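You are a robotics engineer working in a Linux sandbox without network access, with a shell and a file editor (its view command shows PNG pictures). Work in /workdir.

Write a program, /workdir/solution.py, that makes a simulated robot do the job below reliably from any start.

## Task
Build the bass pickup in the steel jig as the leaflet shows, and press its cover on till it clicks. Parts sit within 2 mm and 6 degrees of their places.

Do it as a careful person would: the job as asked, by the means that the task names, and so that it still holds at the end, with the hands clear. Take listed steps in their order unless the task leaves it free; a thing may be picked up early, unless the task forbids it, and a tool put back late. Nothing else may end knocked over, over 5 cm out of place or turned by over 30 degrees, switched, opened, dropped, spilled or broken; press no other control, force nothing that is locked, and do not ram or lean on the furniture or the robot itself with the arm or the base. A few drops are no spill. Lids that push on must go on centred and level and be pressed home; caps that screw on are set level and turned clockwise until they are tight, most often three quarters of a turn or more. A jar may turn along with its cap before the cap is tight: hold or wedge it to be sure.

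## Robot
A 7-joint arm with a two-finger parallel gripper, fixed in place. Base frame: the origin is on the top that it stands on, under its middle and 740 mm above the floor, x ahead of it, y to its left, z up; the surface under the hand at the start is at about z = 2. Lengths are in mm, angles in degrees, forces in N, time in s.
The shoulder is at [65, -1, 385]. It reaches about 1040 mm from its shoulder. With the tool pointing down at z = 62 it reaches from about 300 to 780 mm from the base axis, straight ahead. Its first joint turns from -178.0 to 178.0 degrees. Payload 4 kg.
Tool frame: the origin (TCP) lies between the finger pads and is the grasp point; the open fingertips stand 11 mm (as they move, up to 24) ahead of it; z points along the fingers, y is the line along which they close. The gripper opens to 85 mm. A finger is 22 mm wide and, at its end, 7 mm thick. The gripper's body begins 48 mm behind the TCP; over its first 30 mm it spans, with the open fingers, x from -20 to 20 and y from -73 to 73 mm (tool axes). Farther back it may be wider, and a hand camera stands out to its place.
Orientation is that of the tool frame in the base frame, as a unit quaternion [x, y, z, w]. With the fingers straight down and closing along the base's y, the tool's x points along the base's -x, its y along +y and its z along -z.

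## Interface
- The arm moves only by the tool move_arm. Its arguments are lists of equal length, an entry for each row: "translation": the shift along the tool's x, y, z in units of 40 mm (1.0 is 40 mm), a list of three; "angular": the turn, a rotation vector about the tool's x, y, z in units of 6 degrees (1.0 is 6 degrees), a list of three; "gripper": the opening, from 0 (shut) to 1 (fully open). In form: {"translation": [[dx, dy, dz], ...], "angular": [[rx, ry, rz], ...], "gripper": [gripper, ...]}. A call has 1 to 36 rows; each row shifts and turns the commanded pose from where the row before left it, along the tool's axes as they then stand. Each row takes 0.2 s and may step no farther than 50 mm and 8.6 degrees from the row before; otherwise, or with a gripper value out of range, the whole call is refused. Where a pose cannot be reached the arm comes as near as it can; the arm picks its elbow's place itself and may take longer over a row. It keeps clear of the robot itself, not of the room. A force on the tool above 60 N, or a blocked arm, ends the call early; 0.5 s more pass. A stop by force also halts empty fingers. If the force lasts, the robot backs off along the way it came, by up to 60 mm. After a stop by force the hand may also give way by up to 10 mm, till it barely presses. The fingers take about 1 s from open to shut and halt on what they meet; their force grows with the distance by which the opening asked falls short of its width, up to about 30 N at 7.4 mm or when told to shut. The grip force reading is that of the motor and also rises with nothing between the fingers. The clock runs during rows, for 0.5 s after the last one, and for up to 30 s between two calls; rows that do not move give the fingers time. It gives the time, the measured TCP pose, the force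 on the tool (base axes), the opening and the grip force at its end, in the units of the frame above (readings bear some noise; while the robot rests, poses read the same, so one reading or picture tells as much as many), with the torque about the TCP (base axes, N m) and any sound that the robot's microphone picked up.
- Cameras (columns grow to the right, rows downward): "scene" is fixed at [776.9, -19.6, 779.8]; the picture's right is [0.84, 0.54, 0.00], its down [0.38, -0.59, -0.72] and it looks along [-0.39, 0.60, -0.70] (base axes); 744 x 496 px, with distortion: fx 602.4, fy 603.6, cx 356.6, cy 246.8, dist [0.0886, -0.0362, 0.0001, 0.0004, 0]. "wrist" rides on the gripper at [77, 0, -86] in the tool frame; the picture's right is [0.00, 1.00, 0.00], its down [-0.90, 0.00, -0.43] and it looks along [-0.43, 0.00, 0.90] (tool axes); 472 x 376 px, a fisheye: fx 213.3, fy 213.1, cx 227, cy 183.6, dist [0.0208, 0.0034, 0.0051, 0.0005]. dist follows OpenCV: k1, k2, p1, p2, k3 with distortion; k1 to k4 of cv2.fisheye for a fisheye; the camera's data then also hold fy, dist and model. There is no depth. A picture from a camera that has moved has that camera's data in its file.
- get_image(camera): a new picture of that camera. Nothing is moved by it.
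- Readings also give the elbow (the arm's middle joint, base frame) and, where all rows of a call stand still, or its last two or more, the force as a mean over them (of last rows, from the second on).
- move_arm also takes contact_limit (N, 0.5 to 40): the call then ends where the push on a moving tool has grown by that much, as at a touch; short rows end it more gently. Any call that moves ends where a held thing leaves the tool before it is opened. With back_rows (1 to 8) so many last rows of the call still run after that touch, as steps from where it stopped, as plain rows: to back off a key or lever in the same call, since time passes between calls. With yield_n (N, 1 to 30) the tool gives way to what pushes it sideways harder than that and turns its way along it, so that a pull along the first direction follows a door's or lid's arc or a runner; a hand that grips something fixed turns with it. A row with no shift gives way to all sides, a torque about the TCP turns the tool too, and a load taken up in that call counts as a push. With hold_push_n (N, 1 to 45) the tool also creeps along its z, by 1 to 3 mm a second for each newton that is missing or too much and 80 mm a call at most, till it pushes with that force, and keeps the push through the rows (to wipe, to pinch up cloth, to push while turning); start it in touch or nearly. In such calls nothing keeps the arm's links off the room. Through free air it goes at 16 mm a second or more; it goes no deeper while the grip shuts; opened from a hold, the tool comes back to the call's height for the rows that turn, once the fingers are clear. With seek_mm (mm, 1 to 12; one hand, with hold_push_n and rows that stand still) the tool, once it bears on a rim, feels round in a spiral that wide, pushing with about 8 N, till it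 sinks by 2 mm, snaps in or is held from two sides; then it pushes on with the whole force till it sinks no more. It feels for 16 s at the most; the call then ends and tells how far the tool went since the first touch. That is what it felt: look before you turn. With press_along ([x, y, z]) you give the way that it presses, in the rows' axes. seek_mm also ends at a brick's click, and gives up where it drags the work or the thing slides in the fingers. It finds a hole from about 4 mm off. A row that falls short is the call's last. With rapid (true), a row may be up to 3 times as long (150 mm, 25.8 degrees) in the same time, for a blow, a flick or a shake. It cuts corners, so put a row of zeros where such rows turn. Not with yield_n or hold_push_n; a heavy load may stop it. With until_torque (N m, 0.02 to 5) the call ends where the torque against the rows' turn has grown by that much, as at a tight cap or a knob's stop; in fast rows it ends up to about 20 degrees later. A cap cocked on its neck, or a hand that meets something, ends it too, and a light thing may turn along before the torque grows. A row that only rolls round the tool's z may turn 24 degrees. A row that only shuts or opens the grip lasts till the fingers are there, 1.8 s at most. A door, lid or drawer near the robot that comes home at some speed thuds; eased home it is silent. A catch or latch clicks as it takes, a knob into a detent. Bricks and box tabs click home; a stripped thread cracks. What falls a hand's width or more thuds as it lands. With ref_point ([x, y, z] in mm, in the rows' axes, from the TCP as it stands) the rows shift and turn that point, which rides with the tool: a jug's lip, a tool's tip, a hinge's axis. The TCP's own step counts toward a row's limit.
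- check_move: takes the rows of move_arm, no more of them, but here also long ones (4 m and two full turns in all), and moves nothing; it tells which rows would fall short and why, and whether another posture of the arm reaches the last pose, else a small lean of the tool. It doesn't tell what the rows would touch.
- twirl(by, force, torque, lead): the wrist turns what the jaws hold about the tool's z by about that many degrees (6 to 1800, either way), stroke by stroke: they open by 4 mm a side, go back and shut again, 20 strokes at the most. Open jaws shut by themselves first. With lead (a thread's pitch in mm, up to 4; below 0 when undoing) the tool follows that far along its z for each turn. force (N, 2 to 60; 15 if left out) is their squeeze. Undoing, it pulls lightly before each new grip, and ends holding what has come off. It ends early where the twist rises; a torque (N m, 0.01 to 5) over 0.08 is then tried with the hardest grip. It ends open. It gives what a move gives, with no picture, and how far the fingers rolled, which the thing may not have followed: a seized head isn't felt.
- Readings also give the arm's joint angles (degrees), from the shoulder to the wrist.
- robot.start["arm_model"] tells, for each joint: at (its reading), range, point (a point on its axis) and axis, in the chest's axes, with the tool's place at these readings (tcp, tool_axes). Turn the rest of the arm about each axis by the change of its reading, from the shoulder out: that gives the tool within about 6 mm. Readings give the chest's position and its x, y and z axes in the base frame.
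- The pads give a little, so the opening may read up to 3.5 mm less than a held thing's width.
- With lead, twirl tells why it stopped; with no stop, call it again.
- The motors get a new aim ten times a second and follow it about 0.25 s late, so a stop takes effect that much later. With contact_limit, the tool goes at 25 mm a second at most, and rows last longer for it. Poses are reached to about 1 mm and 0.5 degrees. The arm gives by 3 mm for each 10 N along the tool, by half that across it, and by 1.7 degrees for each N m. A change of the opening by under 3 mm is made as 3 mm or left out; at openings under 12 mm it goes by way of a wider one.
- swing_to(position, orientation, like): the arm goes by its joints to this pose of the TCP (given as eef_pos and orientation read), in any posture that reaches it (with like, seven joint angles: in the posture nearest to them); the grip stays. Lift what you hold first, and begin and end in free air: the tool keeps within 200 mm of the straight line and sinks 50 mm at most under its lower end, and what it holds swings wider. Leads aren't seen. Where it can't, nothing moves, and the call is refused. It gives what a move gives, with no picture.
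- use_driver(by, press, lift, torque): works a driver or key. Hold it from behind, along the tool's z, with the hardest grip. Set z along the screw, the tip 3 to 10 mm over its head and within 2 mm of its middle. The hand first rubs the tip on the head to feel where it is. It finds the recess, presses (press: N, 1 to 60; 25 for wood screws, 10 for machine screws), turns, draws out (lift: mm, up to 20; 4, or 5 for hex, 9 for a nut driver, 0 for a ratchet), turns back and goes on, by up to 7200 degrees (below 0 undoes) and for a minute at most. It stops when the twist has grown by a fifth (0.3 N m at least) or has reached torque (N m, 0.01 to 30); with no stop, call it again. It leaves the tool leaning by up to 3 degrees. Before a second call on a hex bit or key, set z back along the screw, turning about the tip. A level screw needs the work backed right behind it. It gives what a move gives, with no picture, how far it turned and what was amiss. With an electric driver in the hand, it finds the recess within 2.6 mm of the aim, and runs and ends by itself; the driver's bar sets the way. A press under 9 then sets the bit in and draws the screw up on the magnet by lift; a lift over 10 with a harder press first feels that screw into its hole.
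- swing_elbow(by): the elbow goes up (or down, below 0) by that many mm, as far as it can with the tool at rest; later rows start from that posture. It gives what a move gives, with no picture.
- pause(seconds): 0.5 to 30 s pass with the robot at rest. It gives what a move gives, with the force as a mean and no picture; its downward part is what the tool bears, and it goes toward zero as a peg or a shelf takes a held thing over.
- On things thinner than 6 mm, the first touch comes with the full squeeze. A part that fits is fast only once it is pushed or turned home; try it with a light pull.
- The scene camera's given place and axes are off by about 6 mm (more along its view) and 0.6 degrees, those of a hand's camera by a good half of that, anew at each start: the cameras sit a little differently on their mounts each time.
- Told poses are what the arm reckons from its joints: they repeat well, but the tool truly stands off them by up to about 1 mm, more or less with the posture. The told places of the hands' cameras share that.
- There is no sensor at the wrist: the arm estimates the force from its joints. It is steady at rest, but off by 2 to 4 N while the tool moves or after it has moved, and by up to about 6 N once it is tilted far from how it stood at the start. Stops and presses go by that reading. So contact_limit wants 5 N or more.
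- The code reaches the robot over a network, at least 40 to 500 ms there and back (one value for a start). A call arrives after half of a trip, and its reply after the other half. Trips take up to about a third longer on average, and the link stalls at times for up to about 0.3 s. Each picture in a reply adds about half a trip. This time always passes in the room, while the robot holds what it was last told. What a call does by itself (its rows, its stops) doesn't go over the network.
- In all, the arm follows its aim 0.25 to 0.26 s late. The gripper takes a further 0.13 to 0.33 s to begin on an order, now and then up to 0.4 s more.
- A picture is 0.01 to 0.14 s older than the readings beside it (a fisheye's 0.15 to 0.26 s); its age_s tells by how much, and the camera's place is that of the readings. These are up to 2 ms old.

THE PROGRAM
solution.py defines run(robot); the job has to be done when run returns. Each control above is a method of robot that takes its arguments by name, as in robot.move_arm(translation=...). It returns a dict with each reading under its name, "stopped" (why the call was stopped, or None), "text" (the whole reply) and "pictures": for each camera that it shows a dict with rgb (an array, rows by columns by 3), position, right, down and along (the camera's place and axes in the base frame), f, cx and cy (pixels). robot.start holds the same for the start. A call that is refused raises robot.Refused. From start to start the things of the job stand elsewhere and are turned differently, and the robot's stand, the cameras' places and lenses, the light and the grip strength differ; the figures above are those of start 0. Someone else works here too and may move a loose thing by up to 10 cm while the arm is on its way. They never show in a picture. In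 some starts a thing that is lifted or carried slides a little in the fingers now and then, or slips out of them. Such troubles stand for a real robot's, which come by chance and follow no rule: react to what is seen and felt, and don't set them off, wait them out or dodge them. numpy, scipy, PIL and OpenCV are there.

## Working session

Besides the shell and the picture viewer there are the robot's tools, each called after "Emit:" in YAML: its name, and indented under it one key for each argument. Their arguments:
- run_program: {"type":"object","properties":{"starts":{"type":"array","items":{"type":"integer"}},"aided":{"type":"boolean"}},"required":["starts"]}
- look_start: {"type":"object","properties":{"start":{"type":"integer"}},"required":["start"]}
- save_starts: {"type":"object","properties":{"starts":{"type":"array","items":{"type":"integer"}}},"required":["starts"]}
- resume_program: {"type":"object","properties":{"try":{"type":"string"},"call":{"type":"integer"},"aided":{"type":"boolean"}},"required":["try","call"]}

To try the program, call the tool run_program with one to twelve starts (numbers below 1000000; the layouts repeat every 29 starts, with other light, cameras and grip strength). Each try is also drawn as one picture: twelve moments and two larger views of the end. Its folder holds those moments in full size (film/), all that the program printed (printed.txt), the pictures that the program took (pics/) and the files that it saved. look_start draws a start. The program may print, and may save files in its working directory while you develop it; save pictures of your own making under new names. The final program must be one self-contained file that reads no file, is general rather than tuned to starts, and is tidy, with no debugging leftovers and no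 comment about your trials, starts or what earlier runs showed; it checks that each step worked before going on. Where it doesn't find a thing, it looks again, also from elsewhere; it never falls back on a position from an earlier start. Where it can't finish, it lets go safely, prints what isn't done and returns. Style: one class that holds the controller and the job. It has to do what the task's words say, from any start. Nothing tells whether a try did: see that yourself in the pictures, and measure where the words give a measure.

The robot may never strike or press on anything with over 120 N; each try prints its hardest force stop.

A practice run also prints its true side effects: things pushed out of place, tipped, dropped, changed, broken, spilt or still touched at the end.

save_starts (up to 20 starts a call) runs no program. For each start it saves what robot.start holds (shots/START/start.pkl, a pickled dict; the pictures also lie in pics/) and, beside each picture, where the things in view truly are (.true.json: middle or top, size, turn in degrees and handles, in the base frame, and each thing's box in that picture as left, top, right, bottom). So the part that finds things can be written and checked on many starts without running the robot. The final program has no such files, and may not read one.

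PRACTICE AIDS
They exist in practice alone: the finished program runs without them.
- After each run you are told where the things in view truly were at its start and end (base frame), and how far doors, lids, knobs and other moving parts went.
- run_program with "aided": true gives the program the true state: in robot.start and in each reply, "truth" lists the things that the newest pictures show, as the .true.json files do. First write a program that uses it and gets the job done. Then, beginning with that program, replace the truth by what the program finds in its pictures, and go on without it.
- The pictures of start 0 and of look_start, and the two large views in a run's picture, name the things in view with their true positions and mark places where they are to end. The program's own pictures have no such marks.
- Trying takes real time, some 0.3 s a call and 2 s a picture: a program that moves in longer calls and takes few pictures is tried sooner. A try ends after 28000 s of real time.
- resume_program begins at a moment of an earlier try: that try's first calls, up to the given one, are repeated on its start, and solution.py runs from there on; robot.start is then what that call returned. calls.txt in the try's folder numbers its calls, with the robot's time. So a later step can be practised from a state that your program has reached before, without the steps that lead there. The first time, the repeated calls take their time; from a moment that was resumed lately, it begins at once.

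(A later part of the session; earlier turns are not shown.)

```bash
cd /workdir; cat src/j_job.py
```

```text
# ---------------------------------------------------------------- the job

def leaflet_step(seats, base, entry, slide):
    """A leaflet step: the seats in the jig's frame, the part they lie on, how high over its seat
    a part first meets the others, and how far it may slide home by itself."""
    return SimpleNamespace(seats=np.array(seats), base=base, entry=entry, slide=slide)


STEPS = {
    "magnet": leaflet_step([shift(z=9)], "jig", 6, 2.5),
    "plate": leaflet_step([shift(z=13.25)], "jig", 8, 1.5),
    "coil": leaflet_step([shift(0, y, 21) for y in (-ROW_Y, ROW_Y)], "plate", 13, 7),
    "pole": leaflet_step([shift(x, y, 22) for x, y in BORES], "coil", 15.5, 11),
    "cover": leaflet_step([shift(z=22.5)], "plate", 17, 1.5),
}
TOUCH = 7.0                         # N, the push that ends a careful move
TOO_HEAVY = 7.0                     # N, more than any loose part weighs
LOOSE_HEIGHT = 22.0                 # how high an unseen part may stand on the board
LET_GO = 5.5                        # by how much the fingers open to free a part
DRAG = 24.0                         # how far a part is raked out of a corner
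PRESS_OPENING = 74.0                # sets the fingertips on the cover's ends
FELT_HOME, FELT_EMPTY = 1.8, -3.8   # a top is felt lower than this if the part is home, or if it is not there
MOST_ROUNDS, MOST_SETBACKS = 60, 12


class PickupBuilder:
    """Moves the arm, keeps a picture of the work, and builds the pickup part by part.

    Whatever goes otherwise than planned raises InterruptedError, upon which the work is surveyed anew.
    """

    def __init__(self, robot):
        self.robot, self.reading, self.opening = robot, robot.start, FULL_OPENING
        model = robot.start["arm_model"]
        joints = np.array([*model["point"], model["tcp"]])
        self.shoulder = np.r_[joints[0, :2], joints[1, 2]] + robot.start["chest position"]
        self.links = np.linalg.norm(np.diff(joints[[1, 3, 5, 7]], axis=0), axis=1)
        self.aim = self.tool
        self.mount = self.board = self.jig = None   # measured poses of the wrist camera, the board and the jig
        self.area = self.suspects = None            # a raster of the table, and how high unknown things may stand
        self.held, self.loose = None, []
        self.built = alone("jig")                   # kinds and poses, in the jig's frame, of what is in place
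        self.missed, self.ghosts = [], []           # tool poses that took nothing, places where no part was
        self.touches = []                           # the heights at which seated parts were felt
        self.sounds, self.zigzag = "", -1

    # ------------------------------------------------------------ the arm

    @property
    def tool(self):
        return frame(Rotation.from_quat(self.reading["orientation"]).as_matrix(), self.reading["eef_pos"])

    def wrist(self, tools):
        """The way from the shoulder to the wrist for tool poses."""
        return tools[..., :3, 3] - self.links[2] * tools[..., :3, 2] - self.shoulder

    def strain(self, tools):
        """How awkward tool poses are for the arm with its elbow up; infinite where it can't take them."""
        wrist, (upper, fore, _) = self.wrist(tools), self.links
        stretch = np.linalg.norm(wrist, axis=-1)
        elbow = np.arccos(np.clip((stretch ** 2 - upper ** 2 - fore ** 2) / (2 * upper * fore), -1, 1))
        lift = np.arctan2(fore * np.sin(elbow), upper + fore * np.cos(elbow))
        pitch = np.arccos(wrist[:, 2] / stretch) - lift + elbow
        hand = inverse(turn("z", heading(wrist)) @ turn("y", np.degrees(pitch))) @ tools
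        swivel, bend = np.abs(heading(hand[:, :, 2])), np.degrees(np.arccos(np.clip(hand[:, 2, 2], -1, 1)))
        roll = np.abs(heading(hand[:, 2] * [1, -1, 1, 1]))
        facing = np.abs(wrap(heading(tools[:, :, 0]) - heading(tools[:, :, 3])))
        cost = (0.03 * roll + 0.3 * np.maximum(roll - 90, 0) + 0.5 * np.maximum(stretch - 700, 0)
                + np.maximum(28 - bend, 0) + 0.3 * np.maximum(swivel - 80, 0))
        reachable = (stretch > 270) & (stretch < 719) & (facing < 150)
        return np.where(reachable & (bend > 12) & (bend < 110) & (swivel < 130) & (roll < 150), cost, np.inf)

    def within_reach(self, tools):
        """The poses, drawn in toward the arm as far as they are out of its reach."""
        wrist = self.wrist(tools)
        excess = np.linalg.norm(wrist, axis=-1, keepdims=True) - 721
        return moved(tools, -unit(wrist * [1, 1, 0]) * np.maximum(excess, 0))

    def move(self, poses, opening=None, **options):
        """Runs a row to each pose, with one opening or one for each. False if a touch ended it.

        The arm lands a little off the pose it was told, each time otherwise, so the rows start from
        that commanded pose, which the readings correct only by a share.
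        """
        openings = np.broadcast_to(np.minimum(self.opening if opening is None else opening, FULL_OPENING), len(poses))
        self.opening = openings[-1]
        for first in range(0, len(poses), 36):
            stops = np.array([self.aim, *poses[first:first + 36]])
            rows = np.array([untwist(inverse(a) @ b) for a, b in zip(stops, stops[1:])])
            self.reading = self.robot.move_arm(
                translation=(rows[:, :3] / 40).tolist(), angular=(rows[:, 3:] / 6).tolist(),
                gripper=(openings[first:first + 36] / FULL_OPENING).tolist(), **options)
            self.sounds += self.reading.get("heard", "")
            miss, stopped = untwist(inverse(stops[-1]) @ self.tool), self.reading["stopped"]
            dbg('  move', len(rows), stops[-1][:3, 3], miss, np.int32(self.reading['joint angles']), self.reading['clock'], self.reading['grip_width'], self.reading['wrist_force'], self.reading.get('heard',''), (stopped or '')[:60], [l for l in self.reading['text'].split('\n') if l.split(':')[0] not in self.reading and not l.startswith('joints allow')] or '')
            if "out of reach" in self.reading["text"]:
                stopped = "a pose was out of reach"
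            if not stopped:
                free = np.linalg.norm(self.reading["wrist_force"]) < 7
                self.aim = stops[-1] @ twist(0.3 * free * miss)
            elif "as was asked" in stopped:
                way = unit(stops[-1, :3, 3] - stops[(len(stops) - 1) // 2, :3, 3])
                self.aim = moved(stops[-1], way * (way @ (self.tool - stops[-1])[:3, 3]))
                return False
            else:
                self.aim = self.tool
                if self.held or "left the tool" not in stopped:
                    raise InterruptedError(stopped)
                return self.glide(poses[-1], 8)
        return True

    def glide(self, target, step=15.0, **options):
        """Goes straight to a pose in rows of that length."""
        return self.move(line(self.aim, target, step, angle=min(2 * step, 6)), **options)

    def creep(self, near, target, force=TOUCH, **options):
        """Goes to the nearer pose, then slowly on to the target. False if a touch of that force ended it."""
        return self.move([*line(self.aim, near, 5, angle=4), *line(near, target, 1.3)], contact_limit=force, **options)

    def rise(self, height):
        self.glide(self.within_reach(moved(self.aim, height * UP)), height / 4)

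    def grip(self, opening):
        """Opens or shuts the fingers, and tells the opening that they reach."""
        self.move([self.aim], opening)
        return self.reading["grip_width"]

    def lift_elbow(self):
        """Turning the hand makes the elbow sink sideways; this raises it again."""
        if abs(self.reading["joint angles"][2]) > 35:
            self.reading = self.robot.swing_elbow(by=250)
            self.aim = self.tool
            dbg('  elbow', np.int32(self.reading['joint angles']), self.reading['clock'], self.reading['stopped'])

    def probe(self):
        """The points of the hand and its load that must stay clear of things."""
        points = hand_points(self.reading["grip_width"])
        if self.held:
            points = np.vstack([points, carry(self.held.hold, ROUGH_SKINS[self.held.look])])
        return points

    def travel(self, target, opening=None):
        """Up, across and down to a pose, no higher than the hand and its load need to be."""
        start, roll = self.aim, self.reading["joint angles"][6]
        across = line(start, target, 32, roll=roll)
        rise = 0.0
        if self.suspects is not None:
            points = np.vstack([self.probe(), hand_points(opening or self.opening)])
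            heights = np.maximum(cv2.dilate(self.heights()[1], np.ones((7, 7))), self.board[2, 3] + LOOSE_HEIGHT)
            rise = np.clip(10 - clearance(self.area, heights, line(start, target, 6, 3, roll), points).min(), 0, 130)
        path = across
        if rise > 2:
            up, over = line(start, moved(start, rise * UP), 25), moved(across, rise * UP)
            path = np.concatenate([up, up[-1:], over, over[-1:], line(over[-1], target, 25)])
        if opening is not None and len(path) < (wait := int(abs(opening - self.reading["grip_width"]) / 15) + 2):
            path = np.concatenate([path, [target] * (wait - len(path))])
        self.move(self.within_reach(path), opening)
        self.lift_elbow()

    # ------------------------------------------------------------ seeing

    def look(self):
        """A wrist picture, taken once the arm has come to rest."""
        self.reading = self.robot.pause(seconds=0.5)
        view = make_view(self.robot.get_image(camera="wrist")["pictures"]["wrist"], self.reading)
        view.mount = MOUNT if self.mount is None else self.mount
        if self.held:
            view.held = [(view.tool @ self.held.hold, SHAPES[self.held.look].blocks)]
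        return view

    def viewpoint(self, camera, bearing):
        """The tool pose that puts the camera at a place, leaning no more than the arm's reach asks."""
        tools = hand_down(bearing) @ turn("y", np.arange(0, 41, 5))
        tools[:, :3, 3] = camera - tools[:, :3, :3] @ MOUNT[:3, 3]
        return self.within_reach(tools[np.argmin(np.maximum(np.linalg.norm(self.wrist(tools), axis=1), 715))])

    def bodies(self, without=None):
        """All that stands on the table as (look, pose)."""
        stack = [] if self.jig is None else [(kind, self.jig @ seat) for kind, seat in self.built]
        return stack + [(part.look, part.pose) for part in self.loose if part is not without]

    def heights(self, without=None):
        """Two height maps: of what is known to be there, and of that with what is suspected."""
        ground = cv2.dilate(ground_height(self.board, self.area.points), np.ones((2, 2)))
        firm = np.maximum(ground, body_heights(self.area, self.bodies(without)))
        return firm, np.maximum(firm, self.suspects)

    def seek_board(self):
        """Finds the board in the first pictures, or else in new ones with the arm swung aside."""
        self.board = find_board(self.robot.start["pictures"].values())
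        for swing in (35, -70, -35, 70):
            if self.board is None:
                self.glide(turn("z", swing) @ self.aim, 30)
                pictures = [self.robot.get_image(camera=name)["pictures"][name] for name in ("scene", "wrist")]
                self.board = find_board(pictures)
        if self.board is None:
            raise InterruptedError("the board was not found")

    def survey(self):
        """Flies over the board, each time on the other zigzag, and finds the jig and the loose parts."""
        views, self.zigzag = [], -self.zigzag
        for along, across, opening in zip(range(-190, 211, 80), (-65, 65) * 3, (85, 60, 30, 55, 30, 60)):
            place = carry(self.board, [along, self.zigzag * across, 254])
            self.travel(self.viewpoint(place, heading(self.board[:, 0])), None if self.held else opening)
            views.append(self.look())
        if self.mount is None:
            self.mount = calibrate(views)
        for view in views:
            view.mount, view.colours = self.mount, colours(view)
        self.board = measure_board(views, self.board)
        self.area = chart(self.board, 380, 320, 2)
        if self.jig is not None and not self.measure_jig(views):
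            self.jig = None
        wanted = {kind: len(self.empty_seats(kind)) - bool(self.held and self.held.kind == kind) for kind in STEPS}
        found = find_parts(views, self.board, self.area, {"jig": self.jig is None, **wanted}, self.jig, self.ghosts)
        found.sort(key=lambda part: (part.merit < DOUBTFUL, part.look != part.kind))
        jigs, self.loose = ([part for part in found if (part.kind == "jig") == wish] for wish in (True, False))
        self.jig = jigs[0].pose if jigs else self.jig
        self.suspects = suspected_heights(views, self.board, self.area, self.bodies())
        self.loose = [part for part in self.loose
                      if part.merit > PLAIN or self.suspects[cells(self.area, part.pose[:3, 3])] < 60]
        dbg('survey', ' '.join('%s %d,%d,%d t%d %.2f;' % (p.look, *p.pose[:3, 3], tilt(p.pose), p.merit) for p in found))
        if self.jig is None:
            raise InterruptedError("the jig was not found")
        if jigs:
            self.inspect_jig()

    def circle_jig(self, sides):
        """Close views of the jig from these sides, which count from the way to it from the arm's base."""
        views = []
        for bearing in heading(self.jig[:, 3]) + np.array(sides):
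            offset = carry(turn("z", bearing), [45, 0, 150 if len(self.built) == 1 and not self.held else 180])
            self.travel(self.viewpoint(self.jig[:3, 3] + offset, bearing), None if self.held else FULL_OPENING)
            views.append(self.look())
        return views

    def inspect_jig(self):
        """Measures a newly found jig closely; what is built in it tells which way round it lies."""
        views = self.circle_jig((-50, 50))
        fits = [fit(self.built, self.jig @ turn("z", way), views, (2, 2, 2, 3, 3, 2)) for way in (0, 180)]
        self.jig, score = max(fits, key=lambda found: found[1])
        dbg(' inspected', round(score, 2), self.jig[:3, 3], tilt(self.jig))
        if score < LOOKS["jig"].sure:
            self.jig = None
            raise InterruptedError("the jig is not where it was")

    def search_jig(self, kind):
        """Seeks the parts of a kind that have fallen into a seat, onto the jig or against it."""
        views = self.circle_jig((-65, 0, 65))
        self.measure_jig(views)
        found = self.fallen_parts(kind, views)
        for part in found:
            self.loose = [other for other in self.loose if other.merit > PLAIN or other.kind != kind
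                          or np.linalg.norm((other.pose - part.pose)[:3, 3]) > SHAPES[part.look].half.max()]
        return found

    def fallen_parts(self, kind, views):
        """The parts of a kind, other than the known ones, that close views show on and around the jig."""
        for view in views:
            view.colours = colours(view)
        area = chart(shift(*self.jig[:2, 3]) @ turn("z", heading(self.jig[:, 0])), 130, 100, 1.5)
        stack = [(look, self.jig @ seat) for look, seat in self.built]
        floor = cv2.morphologyEx(body_heights(area, stack), cv2.MORPH_OPEN, np.ones((7, 7)))
        floor, taken = np.maximum(floor, ground_height(self.board, area.points)), np.zeros(floor.shape, bool)
        plain = [(part.look, part.pose) for part in self.loose if part.merit > PLAIN]
        for look, pose in [body for body in stack if body[0] == kind] + plain:
            taken |= footprint(area, look, pose, 2)
        if kind == "pole":
            on_jig = footprint(area, "jig", self.jig, 1)
            mouths = [self.jig @ seat @ shift(z=5.5) for seat in self.empty_seats(kind)]
            found = stranded_poles(views, (area.points + floor[..., None] * UP)[on_jig & ~taken], mouths)
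            found += candidates(kind, 8, views, area, floor, taken | on_jig)
        else:
            slips = [(0, 0, 0), (0, 22, 0), (0, -22, 0), (24, 0, 0), (-24, 0, 0)][:5 if kind == "cover" else 1]
            guesses = [self.jig @ seat @ shift(*slip) for seat in STEPS[kind].seats for slip in slips]
            found = candidates(kind, 4, views, area, floor, taken, guesses)
        for seat in self.empty_seats(kind):
            pose, score = fit(alone(kind), self.jig @ seat, views, (1, 1, 1, 1, 1, 1), (3, 2, 1.5))
            share = pole_likeness(kind, pose, views) if kind == "pole" else 1
            found.append(SimpleNamespace(kind=kind, look=kind, pose=pose, score=score, merit=0.8 * share * score))
        dbg(' on jig', ' '.join('%s %s t%d s%.2f m%.2f;' % (p.look, (inverse(self.jig) @ p.pose)[:3, 3].round(), tilt(p.pose), p.score, p.merit) for p in sorted(found, key=lambda p: -p.merit)[:5]))
        found = [part for part in found if part.score > LOOKS[part.look].sure
                 and np.all(np.abs(carry(inverse(self.jig), part.pose[:3, 3])[:2]) < (120, 90))]
        return choose(found, len(self.empty_seats(kind)), 0.2, area, taken, self.ghosts)

    def measure_jig(self, views):
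        """Corrects the jig's place by the views. False if they don't show it there."""
        pose, score = fit(self.built, self.jig, views, (1, 1, 0.3, 0.1, 0.1, 1), (3, 2, 1.5, 1.5), views[0].held)
        dbg(' jig', round(score, 2), untwist(inverse(self.jig) @ pose))
        if score > 0.4:
            self.jig = pose
        return score > 0.4

    def measure_hold(self, view, good):
        """Measures how the held part sits in the fingers, which hide too much of a pole piece."""
        held = self.held
        if held.kind != "pole":
            members, middle = [(held.look, frame(held.hold[:3, :3]))], view.tool @ frame(place=held.hold[:3, 3])
            spread = (2, 0.6, 1.5, 3, 4, 2)
            first = fit(members, middle, [view], spread, FAR)
            pose, score = locate(members, first, [view], spread, (4, 1, 4, 6, 10, 3), good)
            dbg(' hold', round(score, 2), untwist(inverse(middle) @ pose))
            if score > 0.4:
                held.hold = inverse(view.tool) @ pose @ members[0][1]
                view.held = [(view.tool @ held.hold, SHAPES[held.look].blocks)]

    def sight(self, part):
        """Measures a loose part anew from close by."""
        view, sign = self.look(), LOOKS[part.look]
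        others = [(pose, SHAPES[look].blocks) for look, pose in self.bodies(part)]
        spread, scatter = (np.minimum(sign.spread, most) for most in ((2, 2, 1, 3, 3, 3), (6, 6, 2, 12, 12, 12)))
        first = fit(alone(part.look), part.pose, [view], spread, FAR, others)
        good = sign.sure + (0.07 if sign.height else 0.2)
        pose, score = locate(alone(part.look), first, [view], spread, scatter, good, others)
        dbg(' sighted', part.look, round(score, 2), untwist(inverse(part.pose) @ pose))
        if part.kind == "pole":
            view.colours = colours(view)
            score *= pole_colour(part.look, pose, [view], "grey") > 0.55
            score -= 0.02 * np.linalg.norm((pose - part.pose)[:3, 3])
        if score < sign.sure:
            self.ghosts.append(part.pose[:3, 3])
            raise InterruptedError(f"the {part.kind} is not where it was")
        part.pose = pose

    def empty_seats(self, kind):
        """The seats of a kind that are still free, in the jig's frame, each as the part under it truly lies."""
        plan, filled = STEPS[kind], [pose[:3, 3] for other, pose in self.built if other == kind]
        seats = [seat for seat in plan.seats if all(np.linalg.norm(seat[:3, 3] - place) > 5 for place in filled)]
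        bases = [pose for other, pose in self.built if other == plan.base != "jig"]
        for index, seat in enumerate(seats if bases else []):
            built, drawn = (min(poses, key=lambda pose: abs(pose[1, 3] - seat[1, 3]))
                            for poses in (bases, STEPS[plan.base].seats))
            seats[index] = built @ inverse(drawn) @ seat
        return seats

    # ------------------------------------------------------------ planning

    def placing_costs(self, tools, width, maps, most_drop):
        """For tool poses that hold a part at its goal: how much higher the hand must let go, and the cost."""
        firm, wary = maps
        points = hand_points(width + LET_GO)
        drops = np.maximum(0.8 - clearance(self.area, firm, tools, points), 0)
        intrusion = -clearance(self.area, wary, tools, points) - drops
        costs = self.strain(tools) + 1.5 * drops + np.where(intrusion > 0, 25 + 0.5 * intrusion, 0)
        return drops, np.where(drops <= most_drop, costs, np.inf)

    def plan_seating(self, kind, hold, width, maps):
        """The best way to put a held part in an empty seat: the cost, the seat, and the part's turn in it."""
        turns = turn("z", np.arange(0, 360, 15 if kind == "pole" else 180))
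        seats = np.array(self.empty_seats(kind)[:1 if kind == "pole" else 2])
        tools = (self.jig @ seats[:, None] @ turns @ inverse(hold)).reshape(-1, 4, 4)
        costs = self.placing_costs(tools, width, maps, STEPS[kind].slide)[1]
        costs += 0.2 * np.degrees(np.arccos(np.clip(-tools[:, 2, 2], -1, 1)))
        seat, way = divmod(costs.argmin(), len(turns))
        return costs.min(), seats[seat], turns[way]

    def repeat_costs(self, tools):
        """How much tool poses are like those that have missed."""
        return sum(30 * np.exp(-apart(tools, tool) / 15) for tool in self.missed)

    def plan_grasp(self, part, near=None):
        """The grasp that suits both where the part lies and where it goes next, unlike those that missed; or None."""
        (firm, wary), (best_bite, least_bite, margin), choices = self.heights(part), GRIPS[part.look], []
        for base, half, extra, swing in grip_frames(part):
            lying = (face_up(part.pose) if part.look in STEPS else part.pose) @ turn("z", swing)
            if swing and clearance(self.area, firm, lying, ROUGH_SKINS[part.look]) < -5:
                continue
            tools, costs = grasp_choices(part.look, base, half)
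            costs = costs + extra + self.strain(tools) + self.repeat_costs(tools)
            if near is not None:
                costs += 0.15 * apart(tools, near)
            keep = np.argsort(costs)[:min(np.isfinite(costs).sum(), 1500)]
            tools, costs, width = tools[keep], costs[keep], 2 * (SHAPES[part.look].half if swing else half)[1]
            for slack, narrow in ((13, 0), (6, 8)) if len(keep) else ():
                opening = min(2 * half[1] + slack, FULL_OPENING)
                points, up = hand_points(width, opening), approach(tools)
                room = [clearance(self.area, heights, tools, points) for heights in (firm, wary)]
                for rise in (np.maximum(margin - free, 0) / up[:, 2] for free in room):
                    raised = moved(tools, up * rise[:, None])
                    holds = inverse(raised) @ lying
                    (depth, grip), intrusion = bite(raised, base, half), min(margin, 0) - 0.01 - room[1] - rise
                    total = costs + narrow + 2 * np.maximum(best_bite - depth, 0) + 4 * np.maximum(5 - grip, 0) ** 2
                    total += np.where(intrusion > 0, 25 + 0.5 * intrusion, 0)
                    if part.look == "lying pole" and width < 15:
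                        total += np.minimum(righting_costs(holds), 110 - 3 * held_length(holds))
                    total[depth < least_bite] = np.inf
                    choices += [
                        SimpleNamespace(tool=raised[i], hold=holds[i], opening=opening, width=width, cost=total[i])
                        for i in np.argsort(total)[:40] if np.isfinite(total[i])]
        choices = sorted(choices, key=lambda grasp: grasp.cost)[:100]
        for grasp in choices if part.look in STEPS else ():
            grasp.cost += min(self.plan_seating(part.kind, grasp.hold, grasp.width, (firm, wary))[0], 45)
        return min(choices, key=lambda grasp: grasp.cost, default=None)

    def plan_drag(self, part):
        """A tool pose with the shut fingertips on a part's top, and a shift that draws it to free room; or None."""
        firm, wary = self.heights(part)
        way, bearing, lean = grid(range(0, 360, 20), range(0, 360, 20), (-45, -30, -15, 15, 30, 45)).T
        top, ways = part.pose[:3, 3] + SHAPES[part.look].half[2] * UP, turn("z", way)[:, :3, 0]
        edge = frame(place=np.outer(np.sign(lean), [10, 0, 0]) - fingertip(0) * UP)
        tools = frame(place=top - 2 * ways) @ hand_down(bearing) @ turn("y", lean) @ edge
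        shifts, points, core = DRAG * ways, hand_points(0), 0.6 * ROUGH_SKINS[part.look]
        free = np.ones(len(tools), bool)
        for share in (0, 0.5, 1):
            free &= clearance(self.area, firm, moved(tools, share * shifts), points) > 0
            free &= clearance(self.area, firm, moved(part.pose, (0.3 + 0.7 * share) * shifts), core) > 0
        around = wary[cells(self.area, (top + shifts)[:, None] + grid(range(-18, 19, 6), range(-18, 19, 6), [0]))]
        crowding = np.mean(around > around[:, 24:25] + 1, axis=1)
        costs = self.strain(tools) + 100 * crowding + 60 * np.abs(ways @ part.pose[:3, 0])
        costs += 0.2 * np.abs(lean) + 20 * np.sum(ways * unit(tools[:, :3, 2] * [1, 1, 0]), axis=1)
        costs += self.repeat_costs(moved(tools, shifts))
        best = np.where(free, costs, np.inf).argmin()
        return (tools[best], shifts[best]) if free[best] and np.isfinite(costs[best]) else None

    def plan_parking(self):
        """A tool pose that sets the held part on a free spot within easy reach, the drop, and how the part
        then looks. None if there is no such spot.

        A lying pole that this grasp can't stand up is laid across the arm's reach, where the hand can lean.
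        """
        held, hold, look = self.held, self.held.hold, self.held.kind
        if held.look == "lying pole" and (held.width > 15 or np.isinf(righting_costs(hold[None], 2)[0])):
            look = held.look
        tips, half, height = turn("x", np.array([0])), SHAPES[look].half, SHAPES[look].half[2]
        if held.look == "lying coil":
            tips, height = turn("x", np.array([48, -48])), 12.5
        elif held.look != look:
            tips = turn("y", np.array([90 * np.sign(hold[2, 0])]))
        maps = self.heights()
        spots = carry(self.board, grid(range(-210, 211, 15), range(-165, 166, 15), [0]))
        spots[:, 2] = ground_height(self.board, spots) + height
        radius = np.linalg.norm((spots - self.shoulder)[:, :2], axis=1)
        yaws = turn("z", heading(self.board[:, 0]) + np.arange(0, 360, 30))
        places = (frame(place=spots[(radius > 330) & (radius < 690)])[:, None] @ yaws).reshape(-1, 4, 4)
        patch = grid(*(np.linspace(-h - 22, h + 22, int(h / 2) + 12) for h in half[:2]), [-height])
        bumps = maps[1][cells(self.area, carry(places, patch))] - places[:, 2:3, 3] + height
        beyond = np.max(np.abs(patch[:, :2]) - half[:2], axis=1)
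        level = np.abs(bumps[:, beyond < 7]).max(axis=1) < 1
        if not level.any():
            return None
        crowding = np.repeat(np.max((np.abs(bumps[level]) > 1) * (26 - beyond), axis=1), len(tips))
        tools = (places[level, None] @ tips).reshape(-1, 4, 4) @ inverse(hold)
        usable = (tools[:, 2, 2] < -0.45) & np.isfinite(self.strain(tools))
        if not usable.any():
            return None
        tools = tools[usable]
        drops, costs = self.placing_costs(tools, held.width, maps, 5)
        costs += 0.7 * crowding[usable] + 0.04 * np.linalg.norm(tools[:, :3, 3] - self.tool[:3, 3], axis=1)
        costs += 0.04 * np.abs(wrap(heading(tools[:, :, 0]) - heading(self.tool[:, 0])))
        if look == "lying pole":
            costs += 40 * np.abs(np.cos(np.radians(heading((tools @ hold)[:, :, 0]) - heading(tools[:, :, 3]))))
        best = costs.argmin()
        return (tools[best], drops[best], look) if np.isfinite(costs[best]) else None
```

```bash
cd /workdir; cat src/k_job.py
```

```text
    # ------------------------------------------------------------ handling

    def pick(self, part, grasp):
        """Takes a loose part and lifts it."""
        for _ in range(3):
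            self.travel(moved(grasp.tool, 45 * approach(grasp.tool)), grasp.opening)
            self.sight(part)
            planned, grasp = grasp.tool, self.plan_grasp(part, grasp.tool)
            if grasp is None:
                self.drag(part)
            if apart(grasp.tool, planned) < 18:
                break
        else:
            raise InterruptedError(f"the {part.kind} could not be made out")
        dbg(' grasp', untwist(inverse(part.pose @ turn('x', 180)) @ grasp.tool), grasp.opening, round(grasp.cost))
        up = approach(grasp.tool)
        self.glide(moved(grasp.tool, (GRIPS[part.look][0] + 8) * up), 10, opening=grasp.opening)
        unloaded = self.reading["wrist_force"][2]
        self.glide(grasp.tool, 2.5, contact_limit=TOUCH)
        if (self.tool - grasp.tool)[:3, 3] @ up < 2 and -4.5 < self.grip(0) - grasp.width < 2.5:
            off, low = untwist(inverse(grasp.tool) @ self.tool), self.aim
            hold = shift(-off[0], 0, -off[2]) @ grasp.hold
            self.held = SimpleNamespace(kind=part.kind, look=part.look, hold=hold, width=grasp.width, origin=low)
            self.rise(25)
            if not self.holding():
                self.missed.append(grasp.tool)
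                raise InterruptedError(f"the {part.kind} slipped")
            if unloaded - self.reading["wrist_force"][2] < TOO_HEAVY:
                self.loose = [other for other in self.loose if other is not part]
                return
            self.glide(low, 3)
        self.missed.append(grasp.tool)
        self.ghosts.append(part.pose[:3, 3])
        self.release(grasp.opening)
        raise InterruptedError(f"the fingers missed the {part.kind}")

    def drag(self, part):
        """Rakes a part out of a corner where the fingers can't get round it. This always ends in a setback."""
        if plan := self.plan_drag(part):
            self.travel(moved(plan[0], 45 * UP), 40)
            self.sight(part)
            tool, way = self.plan_drag(part) or plan
            dbg(' drag', tool[:3, 3], lean_and_bearing(tool), way)
            self.missed.append(moved(tool, way))
            self.travel(moved(tool, 25 * UP), 0)
            self.creep(moved(tool, 5 * UP), moved(tool, -4 * UP))
            self.glide(moved(self.aim, -2.5 * UP))
            self.glide(moved(self.aim, way), 3, contact_limit=3 * TOUCH)
        else:
            self.ghosts.append(part.pose[:3, 3])
        raise InterruptedError(f"there was no room to grasp the {part.kind}")

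    def holding(self):
        return self.reading["grip_width"] > self.held.width - 5

    def release(self, opening):
        """Lets go and draws the fingers off."""
        self.grip(opening)
        self.held = None
        self.glide(self.within_reach(moved(self.aim, 40 * approach(self.aim))), 8)

    def park(self):
        """Sets the held part down where and how it can be taken better, or else back where it was."""
        held = self.held
        tool, drop, look = self.plan_parking() or (held.origin, 0, None)
        dbg(' park', tool[:3, 3], lean_and_bearing(tool), drop)
        self.travel(moved(tool, (drop + 20) * UP))
        self.glide(moved(tool, (drop or -1) * UP), 1.5, contact_limit=TOUCH)
        pose = turn("z", heading((self.tool @ held.hold)[:, 0]))
        self.release(held.width + LET_GO)
        if look is None:
            self.missed.append(tool)
            raise InterruptedError(f"there is no room to set the {held.kind} down elsewhere")
        pose[:3, 3] = (tool @ held.hold)[:3, 3]
        pose[2, 3] = ground_height(self.board, pose[:3, 3]) + SHAPES[look].half[2]
        self.loose.insert(0, SimpleNamespace(kind=held.kind, look=look, pose=pose, merit=1))

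    def lower(self, seat, way):
        """Lowers the held part into a seat, trying around it where it catches. False if the fingers are in the way."""
        held, plan = self.held, STEPS[self.held.kind]

        def goal(height, aside=(0, 0)):
            return self.jig @ seat @ shift(*aside, height) @ way @ inverse(held.hold)

        self.travel(goal(plan.entry + 9))
        for aside in ((0, 0), (0, 0), (1, 0), (-1, 0), (0, 1), (0, -1)):
            for _ in range(3):
                view = self.look()
                self.measure_hold(view, 0.65)
                if not self.measure_jig([view]):
                    raise InterruptedError("the jig is not where it was")
                if apart(self.aim, goal(plan.entry + 9)) < 4:
                    break
                self.glide(goal(plan.entry + 9), 5)
            drop = self.placing_costs(goal(0)[None], held.width, self.heights(), np.inf)[0][0]
            if drop > plan.slide + 2:
                return False
            self.creep(goal(plan.entry + 3, aside), goal(drop - 1.6, aside))
            if held.kind != "pole":
                self.measure_hold(self.look(), 0.45)
            if not self.holding():
                raise InterruptedError(f"the {held.kind} slipped")
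            lying = inverse(self.jig @ seat) @ self.tool @ held.hold
            gap = carry(lying, grid((-1, 1), [0], [0]) * SHAPES[held.kind].half)[:, 2].max()
            dbg(' seat', held.kind, 'drop', round(drop, 1), 'gap', round(gap, 1), untwist(lying @ inverse(way)))
            if gap < max(drop, 4.5 if held.kind == "cover" else 2) + 2 and np.abs(lying[:2, 3]).max() < 2.2:
                return True
            self.glide(goal(plan.entry + 9), 5)
            if lying[2, 3] > plan.entry + 2.5:
                break
        self.park()
        raise InterruptedError(f"the {held.kind} would not go in")

    def pressing(self, kind, seat):
        """The opening and the easiest tool pose with which the fingertips stand squarely on a seated part."""
        opening, bearings = (PRESS_OPENING, (90, -90)) if kind == "cover" else (0, range(0, 360, 15))
        top = self.jig @ seat @ shift(z=SHAPES[kind].half[2])
        tools = top @ turn("z", np.array(bearings)) @ turn("x", 180) @ shift(z=-fingertip(opening))
        return tools[np.argmin(np.minimum(self.strain(tools), 500) + 0.1 * apart(tools, self.aim))], opening

    def withdraw_to(self, tool, opening):
        """Draws the open fingers off what they have set down, and brings them over to a pose at a new opening."""
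        clear = self.within_reach(moved(self.aim, 26 * approach(self.aim)))
        away, over = line(self.aim, clear, 8), line(clear, tool, 12, roll=self.reading["joint angles"][6])
        wait = [tool] * max(int(abs(opening - self.opening) / 15) + 1 - len(over), 0)
        self.move([*away, *over, *wait], [self.opening] * len(away) + [opening] * (len(over) + len(wait)))

    def feel_home(self, tool):
        """Pushes lightly with the shut fingers on a part's top, and tells how much higher it is than it should be."""
        self.creep(tool @ shift(z=-3.5), tool @ shift(z=6))
        height = -(inverse(tool) @ self.tool)[2, 3]
        error = height - np.median([-0.5, *self.touches])
        dbg(' felt', round(height, 1), round(error, 1))
        if abs(error) < FELT_HOME:
            self.touches.append(height)
        return error

    def press_cover(self, tool):
        """Presses on both ends of the cover till it clicks. False if it doesn't."""
        for force in (28, 34, 40):
            self.creep(tool @ shift(z=-4), tool @ shift(z=26), force)
            self.glide(tool @ shift(z=-6), 5)
            if "snap" in self.sounds:
                return True
        return False

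    def push_home(self, part):
        """Pushes a part home if it is seen in an empty seat. If it is then felt to be home it is built, else loose.

        A jig that juts out over the board's edge dips under the push, so a part may feel somewhat too low.
        """
        seat = min(self.empty_seats(part.kind), key=lambda seat: np.linalg.norm((self.jig @ seat - part.pose)[:3, 3]))
        ways = face_up(inverse(self.jig) @ part.pose) @ turn("z", np.arange(0, 360, 2 if part.kind == "pole" else 180))
        lying = ways[apart(ways, seat).argmin()]
        if part.look == part.kind and np.all(np.abs(untwist(inverse(seat) @ lying)) < (2.5, 2.5, 4, 5, 5, 4)):
            tool, opening = self.pressing(part.kind, seat)
            if apart(self.aim, tool @ shift(z=-18)) > 8:
                self.travel(tool @ shift(z=-18), opening)
            error = (0 if self.press_cover(tool) else 2) if part.kind == "cover" else self.feel_home(tool)
            if error < FELT_EMPTY and part.kind == "pole":
                self.ghosts.append(part.pose[:3, 3])
                return
            if error < FELT_HOME:
                self.built.append((part.kind, lying))
                return
            part.pose = self.jig @ lying @ shift(z=error)
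        print(f"A {part.kind} lies amiss and has to be taken up again.")
        self.loose.insert(0 if part.merit > DOUBTFUL else sum(other.merit > part.merit for other in self.loose), part)

    def install(self, seat):
        """Lets go of the lowered part, makes sure where it lies and pushes it home."""
        kind, found, self.sounds = self.held.kind, [], ""
        self.grip(self.held.width + LET_GO)
        self.held = None
        tool, opening = self.pressing(kind, seat)
        self.withdraw_to(tool @ shift(z=-18), opening)
        if kind != "pole":
            view = self.look()
            self.measure_jig([view])
            pose, score = fit(alone(kind), self.jig @ seat, [view], (1, 1, 0.3, 0.2, 0.2, 1), FAR)
            dbg(' seated', round(score, 2), untwist(inverse(self.jig @ seat) @ pose))
            if score > LOOKS[kind].sure:
                found = [SimpleNamespace(kind=kind, look=kind, pose=pose, merit=score)]
        elif abs(self.feel_home(tool)) < FELT_HOME:
            self.built.append((kind, seat))
            return
        found = found or self.search_jig(kind)
        if not found:
            raise InterruptedError(f"the {kind} is not in its seat")
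        for part in reversed(found):
            self.push_home(part)

    def add_part(self, kind):
        """Brings one part of a kind a stage nearer to its seat."""
        if not self.held:
            parts = [part for part in self.loose if part.kind == kind]
            if not parts:
                raise InterruptedError(f"no {kind} was found")
            choice = next(((part, grasp) for part in parts if (grasp := self.plan_grasp(part))), None)
            if choice is None:
                self.drag(parts[0])
            self.pick(*choice)
        if self.held.look == kind:
            cost, seat, way = self.plan_seating(kind, self.held.hold, self.held.width, self.heights())
            if np.isfinite(cost) and self.lower(seat, way):
                self.install(seat)
                return
        self.park()

    def due(self):
        """The kinds of part that are still to be fitted, in the leaflet's order."""
        return [kind for kind in STEPS if self.empty_seats(kind)]

    def take_stock(self):
        """Finds out from the start, or after a setback, what is in the hand and what lies where."""
        if self.board is None:
            self.seek_board()
        else:
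            self.rise(30)
        if self.held and not self.holding():
            self.held = None
        self.survey()
        kind = self.due()[0]
        plain = sum(part.kind == kind and part.merit > PLAIN for part in self.loose)
        if plain < len(self.empty_seats(kind)) and not self.held:
            for part in reversed(self.search_jig(kind)):
                self.push_home(part)

    def leave(self):
        """Sets down what is still held and takes the hand clear."""
        for _ in range(3):
            if self.held and self.holding():
                with contextlib.suppress(InterruptedError, self.robot.Refused):
                    self.park()
        self.held = None
        with contextlib.suppress(InterruptedError, self.robot.Refused):
            self.rise(80)

    def build(self):
        """Fits the parts in order, takes stock again after each setback, and tells what is left undone."""
        setbacks, informed = 0, False
        for _ in range(MOST_ROUNDS):
            if not self.due() or setbacks > MOST_SETBACKS:
                break
            try:
                if informed:
                    dbg('STEP', self.due()[0], len(self.empty_seats(self.due()[0])), self.reading['clock'], self)
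                    self.add_part(self.due()[0])
                else:
                    self.take_stock()
                    informed = True
            except (InterruptedError, self.robot.Refused) as trouble:
                print(f"Setback: {trouble}.")
                dbg('SETBACK', trouble)
                setbacks, informed = setbacks + 1, False
        self.leave()
        missing = ", ".join(f"{len(self.empty_seats(kind))} x {kind}" for kind in self.due())
        print(f"Not fitted: {missing}." if missing else "The pickup is built and its cover has clicked.")


def run(robot):
    PickupBuilder(robot).build()
```

```bash
cd /workdir; cat dev/log.sh; W=220 dev/log.sh 035_start204 20 120
```

```text
#!/bin/bash
# log.sh run from [lines]
grep -v "  move" /workdir/runs/$1*/dbg.txt | grep -vE " jig [0-9]| hold |elbow| STEP |seated" | awk -v a=${2:-0} '$1>=a' | sed -E 's/np.float64//g; s/array//g; s/ +/ /g; s/([0-9]\.[0-9]{2})[0-9]+/\1/g' | cut -c1-${W:-260} | head -${3:-70}
24 inspected 0.75 [344.7 480.75 17.17] 0.28
27 sighted magnet 0.91 [-0.25 0.07 1.11 0.66 -1.28 -0.15]
27 grasp [ 1.26 0. -22.71 -0. -10. 0. ] 45.0 16
31 SETBACK stopped in row 5: the held thing left the tool; the commanded pose is now the measured one
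50 survey plate 232,480,19 t0 0.59; cover 192,614,18 t9 0.76; magnet 244,316,20 t1 0.79; coil 436,659,17 t13 0.74; coil 443,438,14 t15 0.65; pole 454,281,12 t1 0.65; pole 299,627,19 t1 0.55; pole 313,600,19 t1 0.54; pole
53 sighted magnet 0.91 [0.54 0.15 1.19 0.8 0.35 0.38]
53 grasp [ 1.26 0. -22.71 -0. -10. -0. ] 45.0 15
58 SETBACK stopped in row 8: the held thing left the tool; the commanded pose is now the measured one
77 survey plate 232,480,19 t0 0.64; cover 192,614,18 t8 0.78; magnet 286,400,13 t3 0.76; coil 443,438,14 t15 0.70; coil 437,659,16 t13 0.69; pole 253,386,19 t3 0.61; pole 454,281,12 t1 0.58; pole 299,626,20 t1 0.56; pole
80 sighted magnet 0.84 [-0.52 -0.26 0.1 2.97 0.12 -0.72]
80 grasp [ 0. -0.15 -13.3 3.93 -3.93 89.94] 85.0 113
84 park [149.59 480.95 18.78] (([ 0., 5., -0.]), (-0.01)) 0.0
91 sighted magnet 0.86 [-2.13 -0.26 -4.62 2.38 2.65 0.25]
91 SETBACK there was no room to grasp the magnet
110 survey cover 192,614,18 t8 0.78; coil 436,659,17 t13 0.74; coil 443,438,14 t14 0.65; pole 454,281,12 t0 0.60; pole 299,627,19 t1 0.60; pole 313,599,20 t1 0.57; pole 291,331,20 t1 0.57; pole 355,224,12 t1 0.52; plate 
119 on jig magnet [ 1. -0. 11.] t2 s0.37 m0.30; magnet [1. 0. 8.] t8 s0.42 m0.25; magnet [36. 23. 2.] t1 s0.52 m0.24; magnet [-30. -77. 3.] t5 s0.43 m0.15; magnet [ 9. 97. -2.] t22 s0.37 m0.14;
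122 sighted magnet 0.83 [-3.51 0.51 -5.74 0.65 4.6 -0.88]
122 SETBACK there was no room to grasp the magnet
141 survey cover 192,614,18 t9 0.76; coil 437,659,16 t13 0.69; coil 443,438,14 t14 0.67; pole 253,385,19 t3 0.61; pole 455,281,12 t1 0.58; pole 299,626,20 t1 0.56; pole 291,330,19 t2 0.55; plate 232,480,19 t0 0.32; pole 
150 on jig magnet [ 0. 0. 10.] t2 s0.39 m0.32; magnet [ 1. 0. 10.] t5 s0.38 m0.23; magnet [36. 23. 3.] t1 s0.50 m0.23; magnet [-14. 125. 1.] t4 s0.46 m0.18; magnet [-36. -74. 5.] t4 s0.40 m0.14;
153 sighted magnet 0.83 [-2.71 0.15 -4.47 -0.66 3.55 -0.47]
153 SETBACK there was no room to grasp the magnet
172 survey cover 192,614,18 t9 0.76; coil 436,659,18 t13 0.72; coil 443,438,14 t14 0.64; pole 454,281,12 t1 0.59; pole 253,386,20 t2 0.57; pole 299,627,19 t2 0.56; pole 291,330,20 t1 0.54; pole 355,224,12 t0 0.52; pole 3
181 on jig magnet [ 0. 0. 11.] t1 s0.36 m0.29; magnet [ 2. 1. 11.] t7 s0.41 m0.24; magnet [36. 23. 3.] t0 s0.52 m0.23; magnet [-17. 129. -5.] t9 s0.42 m0.17; magnet [-30. -82. -3.] t25 s0.33 m0.12;
184 sighted magnet 0.54 [17.32 -1.43 2.43 -7.95 7.77 3.44]
184 SETBACK the magnet is not where it was
203 survey cover 192,614,18 t9 0.73; coil 443,438,15 t15 0.69; coil 437,659,17 t13 0.67; pole 253,385,19 t3 0.58; pole 299,626,20 t1 0.57; pole 455,281,12 t2 0.56; pole 291,330,19 t3 0.53; pole 391,284,20 t0 0.52; pole 3
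212 on jig magnet [ 0. 0. 11.] t2 s0.36 m0.29; magnet [ 1. -0. 9.] t8 s0.42 m0.25; magnet [36. 23. 2.] t2 s0.52 m0.23; magnet [-14. 125. 1.] t4 s0.48 m0.19; magnet [-31. -77. 1.] t9 s0.41 m0.14;
212 SETBACK no magnet was found
231 survey cover 192,614,18 t9 0.78; coil 437,659,17 t13 0.72; coil 443,438,14 t14 0.66; pole 454,281,12 t1 0.60; pole 253,385,19 t3 0.57; pole 313,599,20 t1 0.56; pole 299,627,20 t2 0.56; pole 354,224,12 t1 0.54; pole 2
240 on jig magnet [ 0. -0. 11.] t2 s0.39 m0.31; magnet [ 2. 0. 11.] t9 s0.38 m0.23; magnet [-14. 125. 1.] t4 s0.47 m0.19; magnet [ -28. -104. -4.] t36 s0.42 m0.15; magnet [10. 93. 2.] t22 s0.37 m0.13;
243 sighted magnet 0.57 [-7.71 -5.22 4.7 -1.84 -6.34 3.63]
243 SETBACK the magnet is not where it was
262 survey cover 192,614,18 t9 0.75; coil 437,659,17 t13 0.68; coil 443,438,14 t15 0.66; pole 299,626,20 t1 0.58; pole 455,281,12 t2 0.55; pole 291,330,19 t3 0.55; pole 254,385,19 t2 0.53; pole 313,599,19 t0 0.51; pole 3
271 on jig magnet [ 0. -0. 11.] t2 s0.37 m0.29; magnet [36. 22. 4.] t4 s0.49 m0.21; magnet [ 2. 1. 11.] t7 s0.35 m0.21; magnet [-29. -81. -4.] t22 s0.33 m0.12; magnet [ 32. 123. 1.] t6 s0.33 m0.12;
274 sighted magnet 0.88 [-6.01 0.68 -5.45 2.74 -0.36 0.97]
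274 SETBACK there was no room to grasp the magnet
293 survey cover 192,614,17 t8 0.78; coil 437,659,18 t13 0.72; coil 443,438,15 t15 0.65; pole 455,281,12 t0 0.62; pole 299,627,19 t3 0.57; pole 314,599,19 t1 0.54; pole 292,330,20 t2 0.53; pole 253,385,19 t3 0.52; pole 3
303 on jig magnet [ 0. 0. 11.] t2 s0.38 m0.31; magnet [ 2. -0. 11.] t8 s0.38 m0.23; magnet [36. 23. 3.] t0 s0.51 m0.22; magnet [-33. -77. 2.] t7 s0.42 m0.15; magnet [ 31. 124. -0.] t3 s0.34 m0.12;
303 SETBACK no magnet was found
322 survey cover 192,614,18 t9 0.75; coil 437,659,16 t13 0.69; coil 443,438,15 t15 0.68; pole 253,385,19 t3 0.59; pole 291,330,19 t3 0.57; pole 391,284,20 t0 0.54; pole 313,599,19 t2 0.54; pole 454,281,12 t1 0.54; pole 2
331 on jig magnet [ 0. 0. 11.] t2 s0.38 m0.30; magnet [ 2. -0. 6.] t2 s0.40 m0.24; magnet [36. 23. 3.] t1 s0.52 m0.24; magnet [-32. -77. 2.] t11 s0.42 m0.15; magnet [ 35. 123. -2.] t6 s0.34 m0.13;
331 SETBACK no magnet was found
350 survey cover 192,614,17 t9 0.78; coil 437,659,18 t13 0.74; coil 443,438,14 t14 0.64; pole 300,627,19 t2 0.59; pole 455,281,12 t1 0.58; pole 355,224,12 t0 0.54; pole 313,600,19 t2 0.54; pole 292,331,20 t2 0.54; pole 2
359 on jig magnet [ 0. 0. 11.] t2 s0.36 m0.29; magnet [1. 1. 9.] t8 s0.41 m0.25; magnet [36. 23. 3.] t1 s0.49 m0.22; magnet [-14. 124. 2.] t3 s0.46 m0.18; magnet [ 35. 114. 2.] t20 s0.37 m0.14;
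362 sighted magnet 0.42 [-0.83 -5.99 3.45 2.97 2.47 2.27]
362 SETBACK the magnet is not where it was
381 survey cover 192,614,18 t9 0.77; coil 437,659,17 t13 0.69; coil 443,438,15 t15 0.67; pole 253,385,19 t3 0.59; pole 291,330,19 t2 0.58; pole 454,281,12 t1 0.58; pole 299,626,20 t1 0.55; pole 392,284,20 t1 0.54; pole 3
390 on jig magnet [ 0. 0. 11.] t2 s0.38 m0.30; magnet [ 2. 1. 11.] t7 s0.38 m0.23; magnet [36. 23. 3.] t2 s0.48 m0.21; magnet [-14. 125. 1.] t4 s0.47 m0.18; magnet [ 33. 117. 5.] t8 s0.35 m0.12;
390 SETBACK no magnet was found
```

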